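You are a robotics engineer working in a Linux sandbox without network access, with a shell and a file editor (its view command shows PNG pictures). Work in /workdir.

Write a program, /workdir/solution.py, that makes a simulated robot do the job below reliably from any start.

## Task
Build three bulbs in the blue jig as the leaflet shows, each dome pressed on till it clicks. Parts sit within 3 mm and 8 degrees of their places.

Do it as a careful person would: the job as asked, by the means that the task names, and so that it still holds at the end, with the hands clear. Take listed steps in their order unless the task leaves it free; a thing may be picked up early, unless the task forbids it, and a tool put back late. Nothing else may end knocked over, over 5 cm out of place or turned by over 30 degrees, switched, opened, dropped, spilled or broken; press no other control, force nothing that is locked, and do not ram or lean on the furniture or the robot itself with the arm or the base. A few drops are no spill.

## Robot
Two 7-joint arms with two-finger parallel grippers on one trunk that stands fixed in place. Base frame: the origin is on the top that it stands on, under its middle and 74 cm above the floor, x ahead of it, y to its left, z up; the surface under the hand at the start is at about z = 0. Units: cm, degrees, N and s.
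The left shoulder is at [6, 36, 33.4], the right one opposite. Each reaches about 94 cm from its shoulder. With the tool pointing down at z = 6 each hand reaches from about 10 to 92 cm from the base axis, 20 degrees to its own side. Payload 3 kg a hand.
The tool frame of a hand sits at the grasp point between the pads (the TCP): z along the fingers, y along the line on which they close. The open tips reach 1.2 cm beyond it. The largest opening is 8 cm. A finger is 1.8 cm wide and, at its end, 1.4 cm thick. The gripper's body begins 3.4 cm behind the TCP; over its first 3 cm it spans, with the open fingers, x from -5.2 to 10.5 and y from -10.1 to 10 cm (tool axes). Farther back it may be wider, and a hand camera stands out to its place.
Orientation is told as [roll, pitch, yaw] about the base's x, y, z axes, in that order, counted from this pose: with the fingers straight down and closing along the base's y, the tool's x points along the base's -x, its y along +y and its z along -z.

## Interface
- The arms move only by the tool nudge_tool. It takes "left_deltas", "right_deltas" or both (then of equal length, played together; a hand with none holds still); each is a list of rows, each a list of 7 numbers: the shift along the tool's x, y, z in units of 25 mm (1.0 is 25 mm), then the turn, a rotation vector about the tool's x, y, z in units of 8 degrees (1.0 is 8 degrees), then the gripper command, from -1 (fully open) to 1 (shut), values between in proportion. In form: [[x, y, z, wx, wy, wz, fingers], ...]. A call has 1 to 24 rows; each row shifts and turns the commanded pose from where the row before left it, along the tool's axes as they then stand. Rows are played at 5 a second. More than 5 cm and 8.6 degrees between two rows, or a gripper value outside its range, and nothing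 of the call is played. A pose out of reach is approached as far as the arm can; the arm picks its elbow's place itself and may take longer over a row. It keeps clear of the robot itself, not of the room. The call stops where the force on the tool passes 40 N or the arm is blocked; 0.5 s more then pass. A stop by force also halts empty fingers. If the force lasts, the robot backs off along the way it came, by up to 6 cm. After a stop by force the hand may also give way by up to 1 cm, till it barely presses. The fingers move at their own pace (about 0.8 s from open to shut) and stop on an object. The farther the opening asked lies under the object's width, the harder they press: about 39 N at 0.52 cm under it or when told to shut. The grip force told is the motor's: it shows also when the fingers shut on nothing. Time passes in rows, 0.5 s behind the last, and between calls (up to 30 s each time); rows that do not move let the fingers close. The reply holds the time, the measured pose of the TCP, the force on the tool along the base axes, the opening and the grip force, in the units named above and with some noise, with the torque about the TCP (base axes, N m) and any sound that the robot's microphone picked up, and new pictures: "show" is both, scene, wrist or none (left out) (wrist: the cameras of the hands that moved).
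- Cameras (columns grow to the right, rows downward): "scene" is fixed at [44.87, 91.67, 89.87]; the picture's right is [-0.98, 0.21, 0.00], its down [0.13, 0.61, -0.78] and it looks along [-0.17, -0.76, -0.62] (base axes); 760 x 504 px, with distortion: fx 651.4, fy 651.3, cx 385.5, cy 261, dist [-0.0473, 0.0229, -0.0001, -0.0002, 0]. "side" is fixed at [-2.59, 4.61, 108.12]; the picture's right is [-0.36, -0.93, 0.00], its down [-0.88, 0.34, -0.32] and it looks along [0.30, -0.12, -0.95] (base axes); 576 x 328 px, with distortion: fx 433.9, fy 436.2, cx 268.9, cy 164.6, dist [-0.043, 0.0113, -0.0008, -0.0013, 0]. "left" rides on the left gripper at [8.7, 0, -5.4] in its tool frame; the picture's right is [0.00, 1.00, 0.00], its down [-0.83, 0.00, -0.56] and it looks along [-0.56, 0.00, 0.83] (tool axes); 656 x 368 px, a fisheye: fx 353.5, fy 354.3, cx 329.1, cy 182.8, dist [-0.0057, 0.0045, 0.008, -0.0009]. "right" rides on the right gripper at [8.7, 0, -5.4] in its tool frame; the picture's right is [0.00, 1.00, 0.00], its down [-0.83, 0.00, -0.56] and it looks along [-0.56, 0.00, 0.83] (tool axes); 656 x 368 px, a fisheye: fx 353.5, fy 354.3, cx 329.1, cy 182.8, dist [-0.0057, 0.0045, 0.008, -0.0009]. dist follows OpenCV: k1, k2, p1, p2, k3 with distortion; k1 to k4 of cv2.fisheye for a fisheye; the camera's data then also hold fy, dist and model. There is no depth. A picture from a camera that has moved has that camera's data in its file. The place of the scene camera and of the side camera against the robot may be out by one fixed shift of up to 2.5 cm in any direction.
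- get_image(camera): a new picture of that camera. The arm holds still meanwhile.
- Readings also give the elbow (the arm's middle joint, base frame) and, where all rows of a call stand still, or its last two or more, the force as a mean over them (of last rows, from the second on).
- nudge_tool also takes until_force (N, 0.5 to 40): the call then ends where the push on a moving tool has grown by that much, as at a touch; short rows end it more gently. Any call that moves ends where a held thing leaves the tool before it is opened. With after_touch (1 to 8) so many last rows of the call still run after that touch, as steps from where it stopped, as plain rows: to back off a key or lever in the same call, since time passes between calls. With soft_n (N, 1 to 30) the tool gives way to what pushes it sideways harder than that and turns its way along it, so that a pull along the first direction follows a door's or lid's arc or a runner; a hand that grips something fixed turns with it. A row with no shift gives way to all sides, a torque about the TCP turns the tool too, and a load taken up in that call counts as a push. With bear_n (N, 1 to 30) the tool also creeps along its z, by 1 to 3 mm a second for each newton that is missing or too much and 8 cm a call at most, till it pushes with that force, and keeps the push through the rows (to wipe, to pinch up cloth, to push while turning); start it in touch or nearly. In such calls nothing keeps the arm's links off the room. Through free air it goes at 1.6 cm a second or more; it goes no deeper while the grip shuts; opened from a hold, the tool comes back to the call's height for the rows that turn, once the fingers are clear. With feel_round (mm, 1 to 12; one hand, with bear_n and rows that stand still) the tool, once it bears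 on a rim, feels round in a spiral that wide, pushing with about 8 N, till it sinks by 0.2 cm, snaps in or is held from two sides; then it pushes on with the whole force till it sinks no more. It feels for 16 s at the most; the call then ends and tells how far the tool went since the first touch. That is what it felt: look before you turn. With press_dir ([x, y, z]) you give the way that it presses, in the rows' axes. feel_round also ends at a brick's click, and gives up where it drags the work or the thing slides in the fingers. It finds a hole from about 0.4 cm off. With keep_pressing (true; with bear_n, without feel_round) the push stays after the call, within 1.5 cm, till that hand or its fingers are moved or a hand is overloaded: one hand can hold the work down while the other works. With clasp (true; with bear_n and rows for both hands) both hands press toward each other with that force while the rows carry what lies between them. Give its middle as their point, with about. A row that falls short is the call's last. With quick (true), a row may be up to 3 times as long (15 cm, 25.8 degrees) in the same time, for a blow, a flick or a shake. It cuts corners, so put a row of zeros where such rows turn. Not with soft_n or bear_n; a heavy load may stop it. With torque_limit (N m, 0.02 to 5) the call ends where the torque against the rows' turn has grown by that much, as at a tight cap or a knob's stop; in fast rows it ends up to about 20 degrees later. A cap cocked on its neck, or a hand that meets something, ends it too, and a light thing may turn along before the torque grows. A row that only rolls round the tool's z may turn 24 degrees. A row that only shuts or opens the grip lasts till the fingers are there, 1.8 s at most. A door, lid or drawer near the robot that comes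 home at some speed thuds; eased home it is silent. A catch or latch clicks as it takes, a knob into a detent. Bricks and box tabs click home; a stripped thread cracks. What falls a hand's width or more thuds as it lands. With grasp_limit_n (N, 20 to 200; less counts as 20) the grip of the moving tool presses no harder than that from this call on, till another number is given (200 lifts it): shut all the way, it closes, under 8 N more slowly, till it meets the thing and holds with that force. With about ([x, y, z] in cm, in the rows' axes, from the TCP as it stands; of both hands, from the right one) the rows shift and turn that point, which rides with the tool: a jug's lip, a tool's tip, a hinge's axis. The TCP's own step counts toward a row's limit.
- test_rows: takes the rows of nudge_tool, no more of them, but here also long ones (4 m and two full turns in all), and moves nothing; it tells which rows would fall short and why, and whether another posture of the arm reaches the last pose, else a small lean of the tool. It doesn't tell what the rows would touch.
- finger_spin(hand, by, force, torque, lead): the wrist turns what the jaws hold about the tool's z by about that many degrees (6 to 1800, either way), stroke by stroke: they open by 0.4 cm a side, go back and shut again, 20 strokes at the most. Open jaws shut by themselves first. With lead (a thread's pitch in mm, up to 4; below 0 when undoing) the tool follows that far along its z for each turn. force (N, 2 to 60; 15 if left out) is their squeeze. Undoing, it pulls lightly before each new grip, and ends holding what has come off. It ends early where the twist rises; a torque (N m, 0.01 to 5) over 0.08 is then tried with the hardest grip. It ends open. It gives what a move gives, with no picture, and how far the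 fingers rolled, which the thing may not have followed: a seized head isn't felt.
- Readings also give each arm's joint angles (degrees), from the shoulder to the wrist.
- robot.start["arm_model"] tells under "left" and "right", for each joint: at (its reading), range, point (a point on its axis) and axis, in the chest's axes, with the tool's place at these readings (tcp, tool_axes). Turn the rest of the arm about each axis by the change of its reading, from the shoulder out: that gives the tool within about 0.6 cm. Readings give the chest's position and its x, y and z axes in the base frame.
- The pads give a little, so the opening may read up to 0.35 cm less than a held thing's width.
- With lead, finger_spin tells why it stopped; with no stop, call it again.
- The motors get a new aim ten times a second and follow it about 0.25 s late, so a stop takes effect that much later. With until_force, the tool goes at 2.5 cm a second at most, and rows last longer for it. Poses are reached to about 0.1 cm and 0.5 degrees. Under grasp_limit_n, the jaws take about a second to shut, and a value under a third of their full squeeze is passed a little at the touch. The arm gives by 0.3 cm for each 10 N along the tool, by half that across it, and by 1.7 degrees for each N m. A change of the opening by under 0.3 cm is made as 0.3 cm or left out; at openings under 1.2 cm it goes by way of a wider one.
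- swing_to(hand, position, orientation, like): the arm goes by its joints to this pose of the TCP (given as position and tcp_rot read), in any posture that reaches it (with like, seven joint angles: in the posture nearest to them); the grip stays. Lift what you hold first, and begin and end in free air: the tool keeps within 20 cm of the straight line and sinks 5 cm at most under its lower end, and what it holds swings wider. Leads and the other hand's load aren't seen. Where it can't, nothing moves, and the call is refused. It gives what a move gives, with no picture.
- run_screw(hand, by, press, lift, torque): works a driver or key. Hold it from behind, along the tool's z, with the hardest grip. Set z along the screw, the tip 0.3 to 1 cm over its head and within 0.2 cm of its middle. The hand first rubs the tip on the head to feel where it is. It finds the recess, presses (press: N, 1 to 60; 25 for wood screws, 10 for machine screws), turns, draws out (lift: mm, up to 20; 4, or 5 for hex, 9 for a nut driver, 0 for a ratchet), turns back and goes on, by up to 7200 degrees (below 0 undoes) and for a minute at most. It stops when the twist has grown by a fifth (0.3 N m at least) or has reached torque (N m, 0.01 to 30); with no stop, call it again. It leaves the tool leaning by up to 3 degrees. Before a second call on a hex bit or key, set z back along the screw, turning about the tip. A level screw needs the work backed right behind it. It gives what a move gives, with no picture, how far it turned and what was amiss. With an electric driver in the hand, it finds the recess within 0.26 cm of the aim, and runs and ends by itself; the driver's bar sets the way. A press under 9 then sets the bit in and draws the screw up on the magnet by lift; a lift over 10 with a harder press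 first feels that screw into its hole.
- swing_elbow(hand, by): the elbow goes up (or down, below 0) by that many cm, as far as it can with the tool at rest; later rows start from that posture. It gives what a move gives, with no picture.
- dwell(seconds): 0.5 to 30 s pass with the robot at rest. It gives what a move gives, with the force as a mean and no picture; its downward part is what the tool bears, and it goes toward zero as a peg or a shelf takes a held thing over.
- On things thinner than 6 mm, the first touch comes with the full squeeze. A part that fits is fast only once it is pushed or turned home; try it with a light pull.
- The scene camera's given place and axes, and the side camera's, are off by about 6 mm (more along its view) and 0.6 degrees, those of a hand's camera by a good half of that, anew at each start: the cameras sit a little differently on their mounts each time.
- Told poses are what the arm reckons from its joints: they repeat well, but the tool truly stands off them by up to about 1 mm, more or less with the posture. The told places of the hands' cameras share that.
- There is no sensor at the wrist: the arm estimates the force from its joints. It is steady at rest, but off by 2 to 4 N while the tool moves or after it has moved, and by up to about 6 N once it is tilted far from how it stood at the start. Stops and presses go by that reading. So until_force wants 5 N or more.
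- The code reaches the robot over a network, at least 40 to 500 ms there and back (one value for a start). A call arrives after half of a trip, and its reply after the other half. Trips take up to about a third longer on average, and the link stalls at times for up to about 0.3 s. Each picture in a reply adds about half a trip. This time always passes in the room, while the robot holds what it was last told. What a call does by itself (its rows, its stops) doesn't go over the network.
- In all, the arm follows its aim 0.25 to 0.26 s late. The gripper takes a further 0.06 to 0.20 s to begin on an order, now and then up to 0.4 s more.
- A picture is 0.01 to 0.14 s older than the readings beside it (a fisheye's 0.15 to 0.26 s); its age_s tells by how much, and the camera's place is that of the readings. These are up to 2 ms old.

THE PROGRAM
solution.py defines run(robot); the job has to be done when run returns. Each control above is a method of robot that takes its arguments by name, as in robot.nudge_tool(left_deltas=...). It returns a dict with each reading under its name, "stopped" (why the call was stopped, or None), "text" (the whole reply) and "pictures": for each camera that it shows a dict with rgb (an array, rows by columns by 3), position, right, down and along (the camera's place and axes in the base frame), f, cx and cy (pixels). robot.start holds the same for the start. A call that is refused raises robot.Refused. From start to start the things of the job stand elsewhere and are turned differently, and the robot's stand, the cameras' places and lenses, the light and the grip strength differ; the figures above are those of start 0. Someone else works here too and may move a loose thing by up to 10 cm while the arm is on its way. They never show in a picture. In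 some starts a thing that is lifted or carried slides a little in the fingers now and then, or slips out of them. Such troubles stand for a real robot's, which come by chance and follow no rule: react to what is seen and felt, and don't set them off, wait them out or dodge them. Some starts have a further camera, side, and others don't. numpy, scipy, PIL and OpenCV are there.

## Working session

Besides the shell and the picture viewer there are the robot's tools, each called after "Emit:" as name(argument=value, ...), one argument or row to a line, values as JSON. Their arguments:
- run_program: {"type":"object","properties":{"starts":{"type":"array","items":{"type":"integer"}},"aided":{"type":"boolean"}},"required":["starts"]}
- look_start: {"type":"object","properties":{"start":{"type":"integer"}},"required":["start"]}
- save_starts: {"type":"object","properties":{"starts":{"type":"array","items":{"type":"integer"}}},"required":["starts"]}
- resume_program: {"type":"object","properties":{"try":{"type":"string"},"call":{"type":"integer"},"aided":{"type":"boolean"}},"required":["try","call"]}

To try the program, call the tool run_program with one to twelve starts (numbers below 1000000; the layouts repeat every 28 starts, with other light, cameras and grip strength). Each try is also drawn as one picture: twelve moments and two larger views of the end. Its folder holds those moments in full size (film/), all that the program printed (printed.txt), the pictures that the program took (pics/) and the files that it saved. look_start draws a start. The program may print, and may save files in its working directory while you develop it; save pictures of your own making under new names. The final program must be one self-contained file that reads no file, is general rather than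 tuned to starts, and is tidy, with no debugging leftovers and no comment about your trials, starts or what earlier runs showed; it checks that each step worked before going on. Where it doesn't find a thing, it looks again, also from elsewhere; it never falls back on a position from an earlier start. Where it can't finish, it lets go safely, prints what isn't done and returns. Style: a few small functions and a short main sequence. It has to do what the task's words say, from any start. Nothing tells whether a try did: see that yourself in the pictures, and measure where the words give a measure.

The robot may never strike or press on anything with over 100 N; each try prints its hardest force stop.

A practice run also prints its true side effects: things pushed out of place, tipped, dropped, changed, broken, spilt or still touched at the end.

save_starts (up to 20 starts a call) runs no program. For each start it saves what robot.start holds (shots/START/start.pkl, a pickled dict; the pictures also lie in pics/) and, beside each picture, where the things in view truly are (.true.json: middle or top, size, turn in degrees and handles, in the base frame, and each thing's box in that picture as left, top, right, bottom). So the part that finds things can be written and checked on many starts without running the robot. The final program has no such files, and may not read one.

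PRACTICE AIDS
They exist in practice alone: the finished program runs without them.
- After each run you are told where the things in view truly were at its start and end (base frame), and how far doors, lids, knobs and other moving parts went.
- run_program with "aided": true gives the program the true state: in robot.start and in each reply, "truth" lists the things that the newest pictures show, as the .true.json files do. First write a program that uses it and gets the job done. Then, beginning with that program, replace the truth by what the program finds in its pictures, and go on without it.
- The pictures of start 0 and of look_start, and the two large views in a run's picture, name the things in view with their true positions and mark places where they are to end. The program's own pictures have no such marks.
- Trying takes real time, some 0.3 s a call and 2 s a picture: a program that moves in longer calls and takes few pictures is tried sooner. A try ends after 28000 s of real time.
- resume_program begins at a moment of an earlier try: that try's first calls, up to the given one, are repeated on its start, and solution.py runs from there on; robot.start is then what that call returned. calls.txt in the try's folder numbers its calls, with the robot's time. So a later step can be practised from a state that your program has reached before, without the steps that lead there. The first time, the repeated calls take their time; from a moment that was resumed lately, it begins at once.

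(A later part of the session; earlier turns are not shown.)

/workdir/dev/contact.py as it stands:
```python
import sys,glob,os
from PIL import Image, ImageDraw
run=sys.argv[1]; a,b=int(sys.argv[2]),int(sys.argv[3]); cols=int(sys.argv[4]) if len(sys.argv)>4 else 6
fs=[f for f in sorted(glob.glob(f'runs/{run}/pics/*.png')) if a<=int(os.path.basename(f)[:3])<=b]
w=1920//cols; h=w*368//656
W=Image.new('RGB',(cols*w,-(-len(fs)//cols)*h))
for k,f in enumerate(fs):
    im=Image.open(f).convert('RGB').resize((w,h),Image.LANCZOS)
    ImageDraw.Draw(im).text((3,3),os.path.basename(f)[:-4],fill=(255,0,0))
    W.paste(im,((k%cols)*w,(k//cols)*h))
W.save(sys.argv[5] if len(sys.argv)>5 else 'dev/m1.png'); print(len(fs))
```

View /workdir/dev/m4.png

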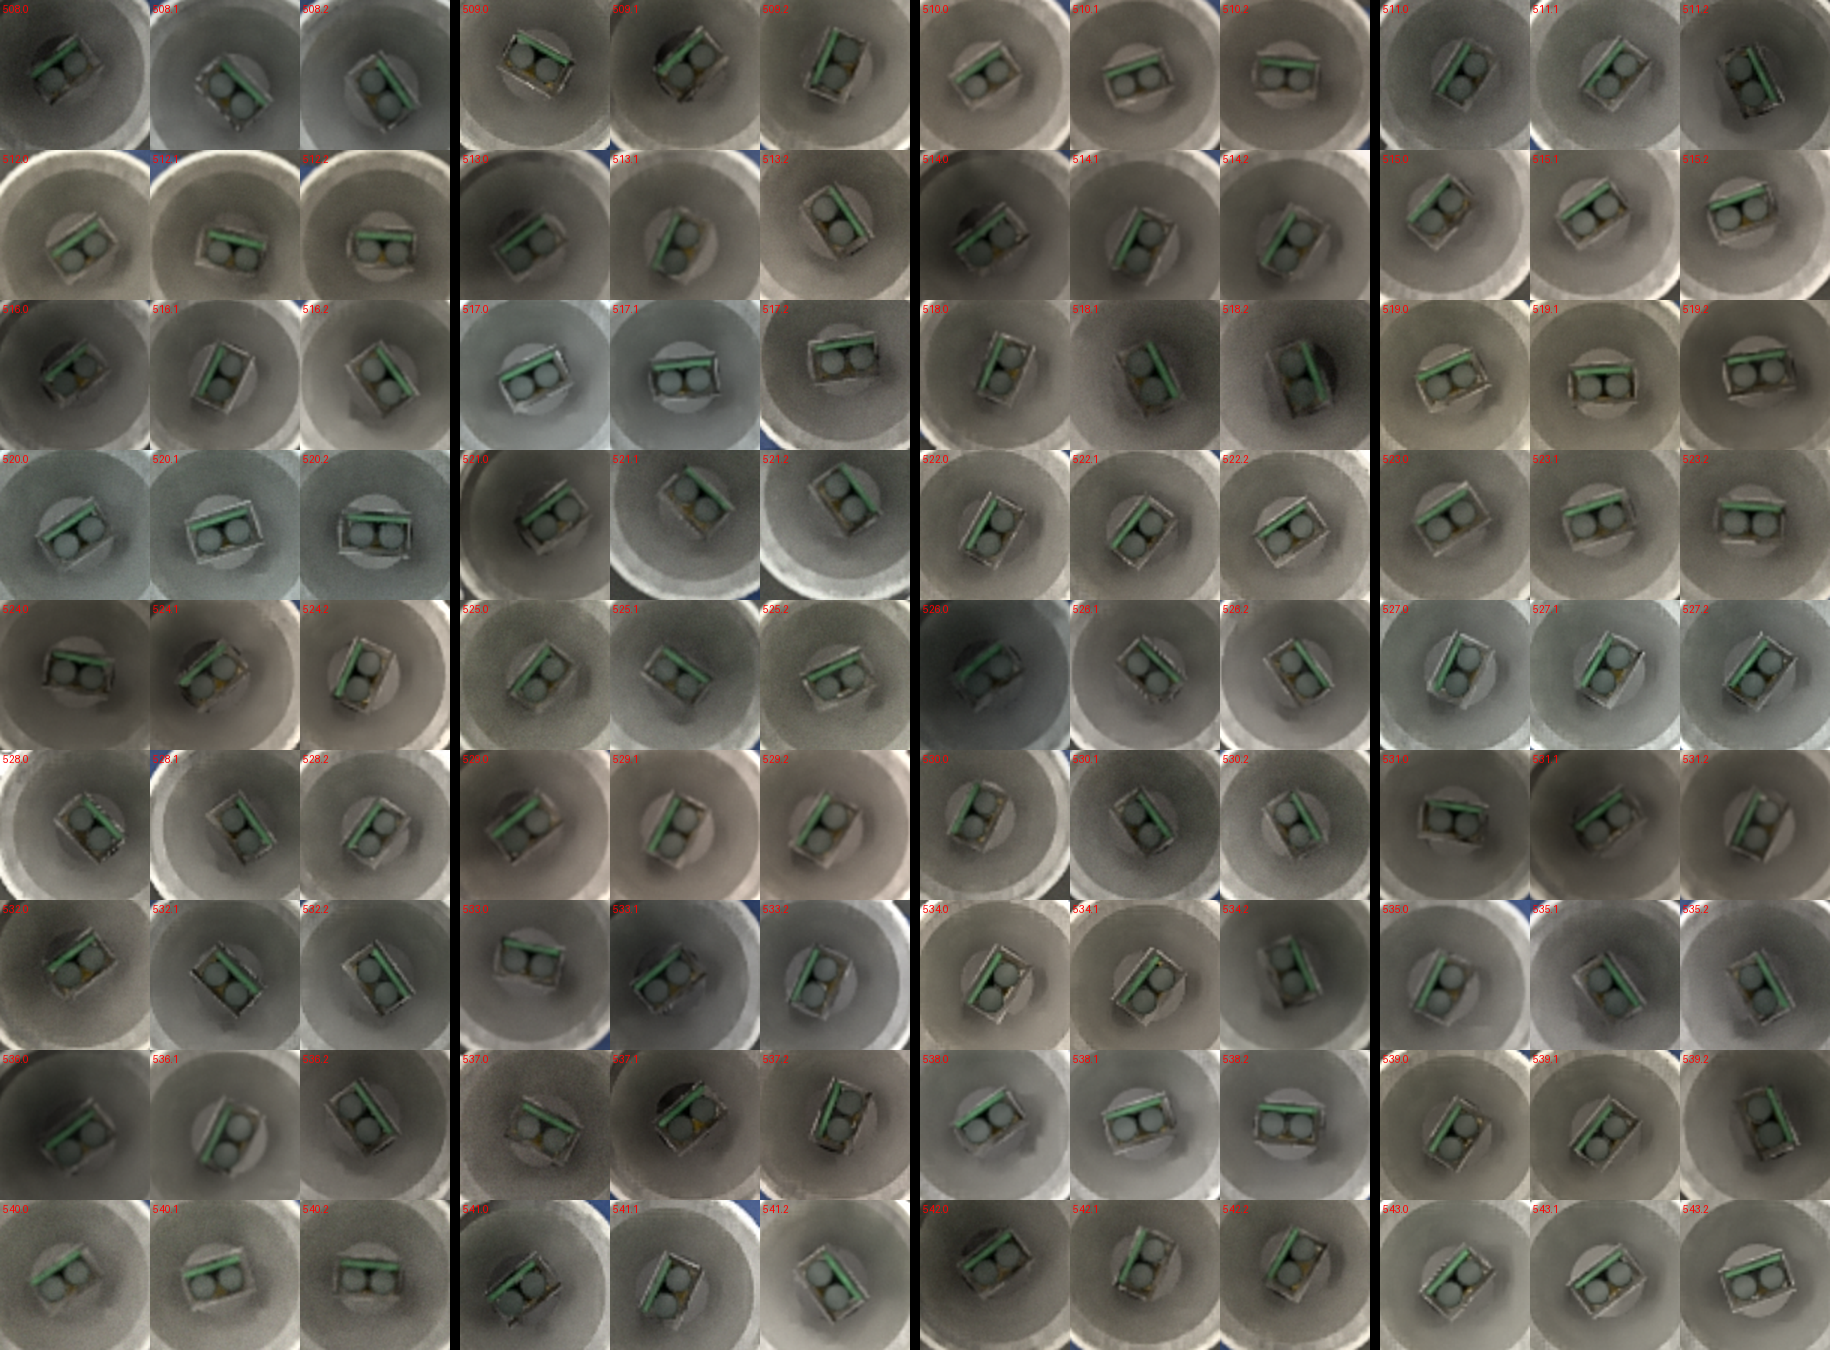

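View /workdir/dev/m1.png

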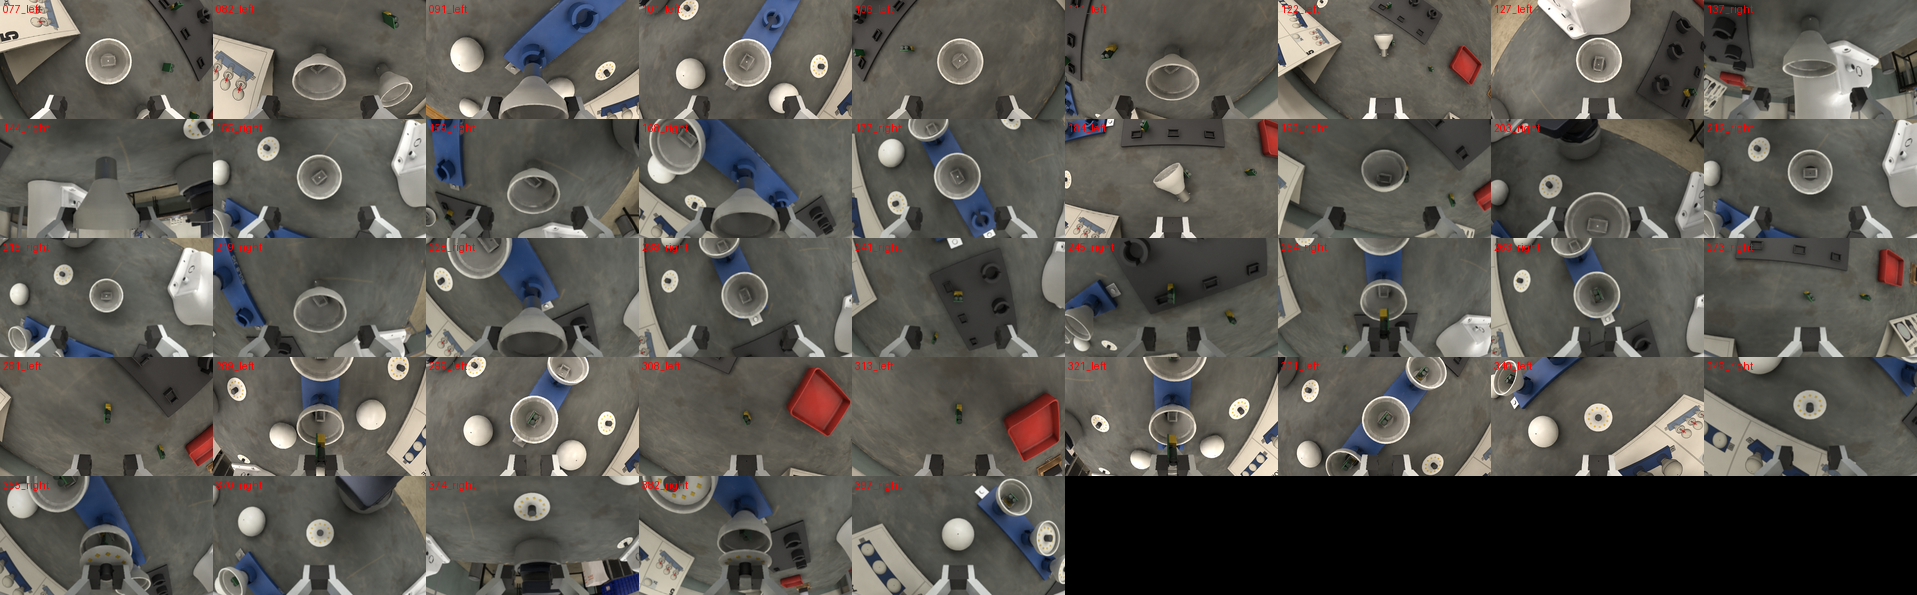

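View /workdir/dev/m2.png

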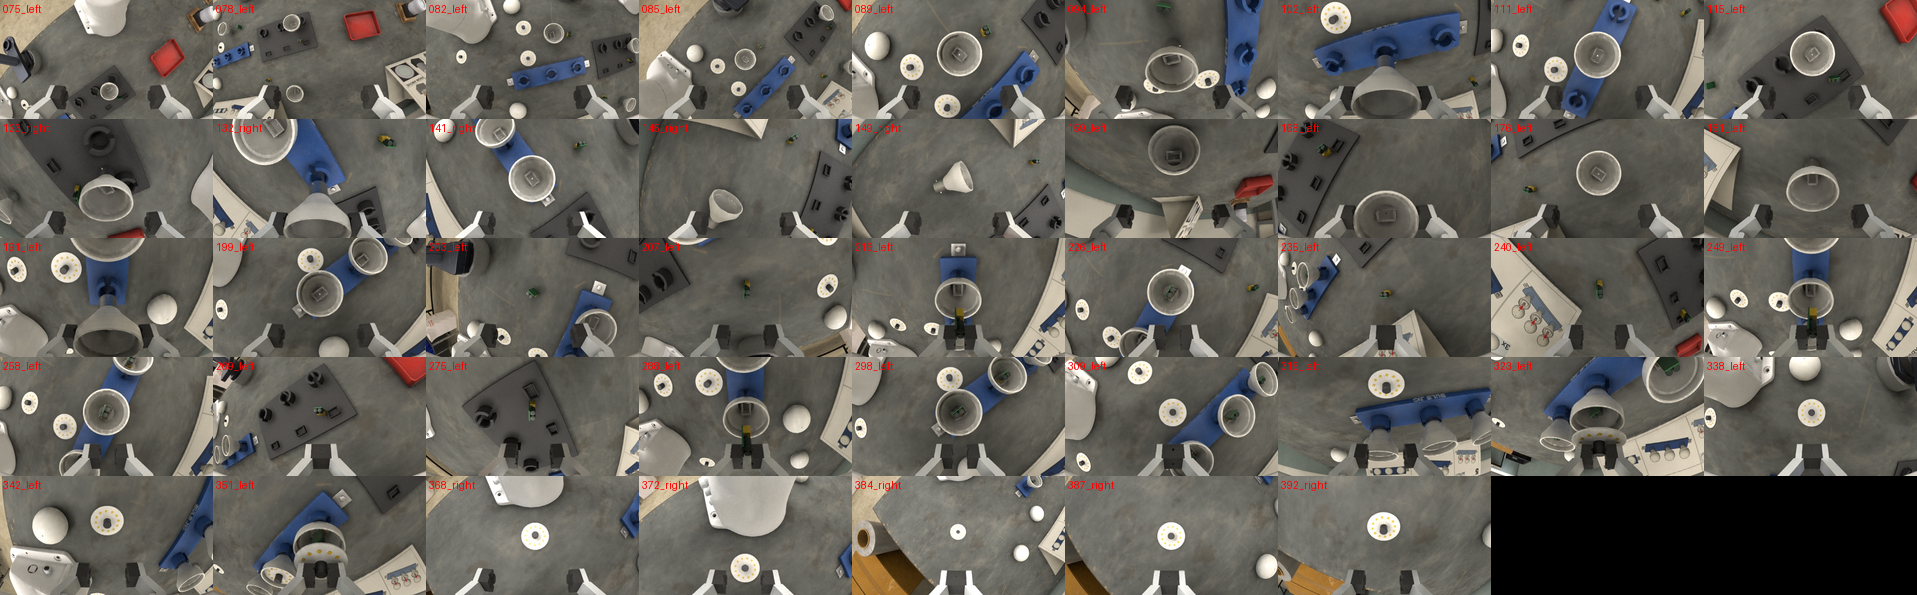

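```bash
cd /workdir; python3 dev/contact.py 052_start513 330 999 9 dev/m1.png; python3 dev/contact.py 052_start509 420 999 9 dev/m2.png; python3 dev/contact.py 054_start536 420 999 9 dev/m3.png; python3 - <<'EOF'
from PIL import Image
ims=[Image.open(f'dev/m{i}.png') for i in (1,2,3)]
W=Image.new('RGB',(1920,sum(i.height+14 for i in ims)),(255,255,255)); y=0
for i in ims: W.paste(i,(0,y)); y+=i.height+14
W.save('dev/m4.png')
EOF
for s in $(seq 508 543); do f=$(ls runs/05[234]_start$s/printed.txt); [ -s $f ] && echo "$s: $(tr '\n' ' ' < $f | sed 's/Trying again, as //g')"; done; ls -la solution.py
```

```text
21
12
10
508: the driver isn't where it was. the fingers have missed the plate. the plate is gone. 
510: the fingers have missed the dome. the dome is gone. 
511: the right arm was stopped on its way. 
512: the body doesn't sit right. 
513: something is in the way to the plate. 
516: the body can't be made out. 
519: the dome is gone. the dome isn't where it was. the dome is gone. 
520: the left arm was stopped on its way. 
526: the fingers have missed the plate. the plate is gone. 
527: the body is gone. 
534: the left arm was stopped on its way. 
535: the body is gone. 
536: the driver isn't where it was. 
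541: the body is gone. 
542: the body is gone. the right arm was stopped on its way. 
-rw-r--r-- 1 agent agent 115228 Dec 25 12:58 solution.py
```

View /workdir/dev/m4.png

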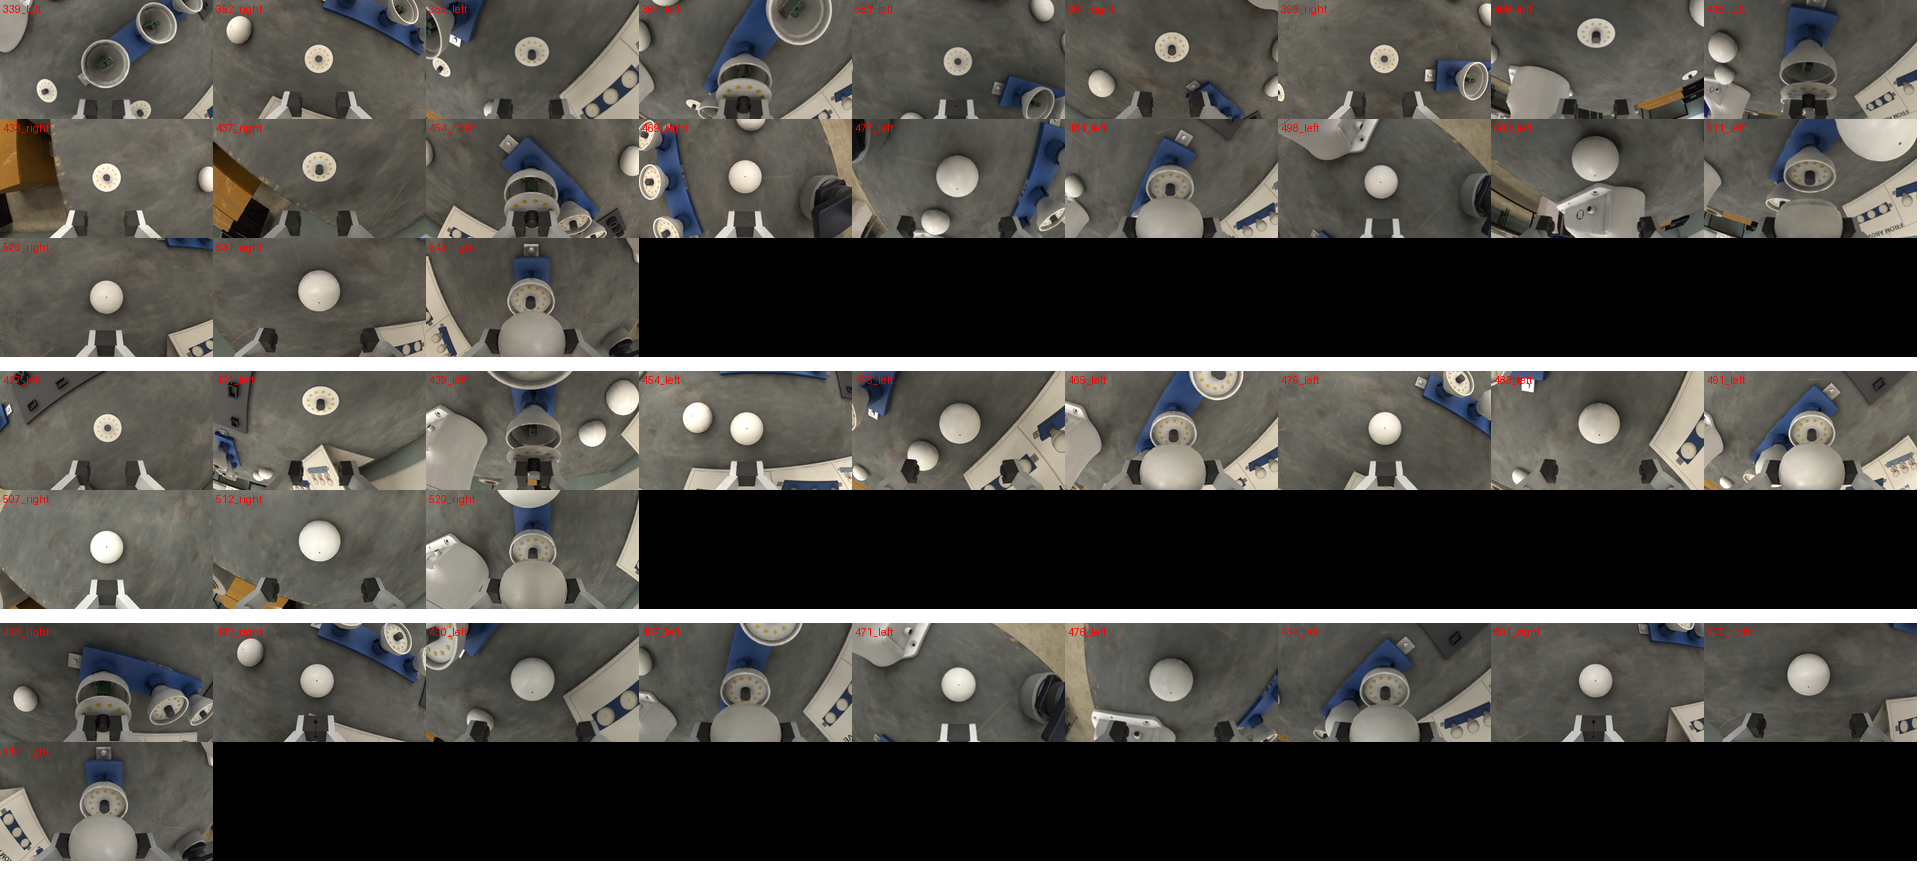

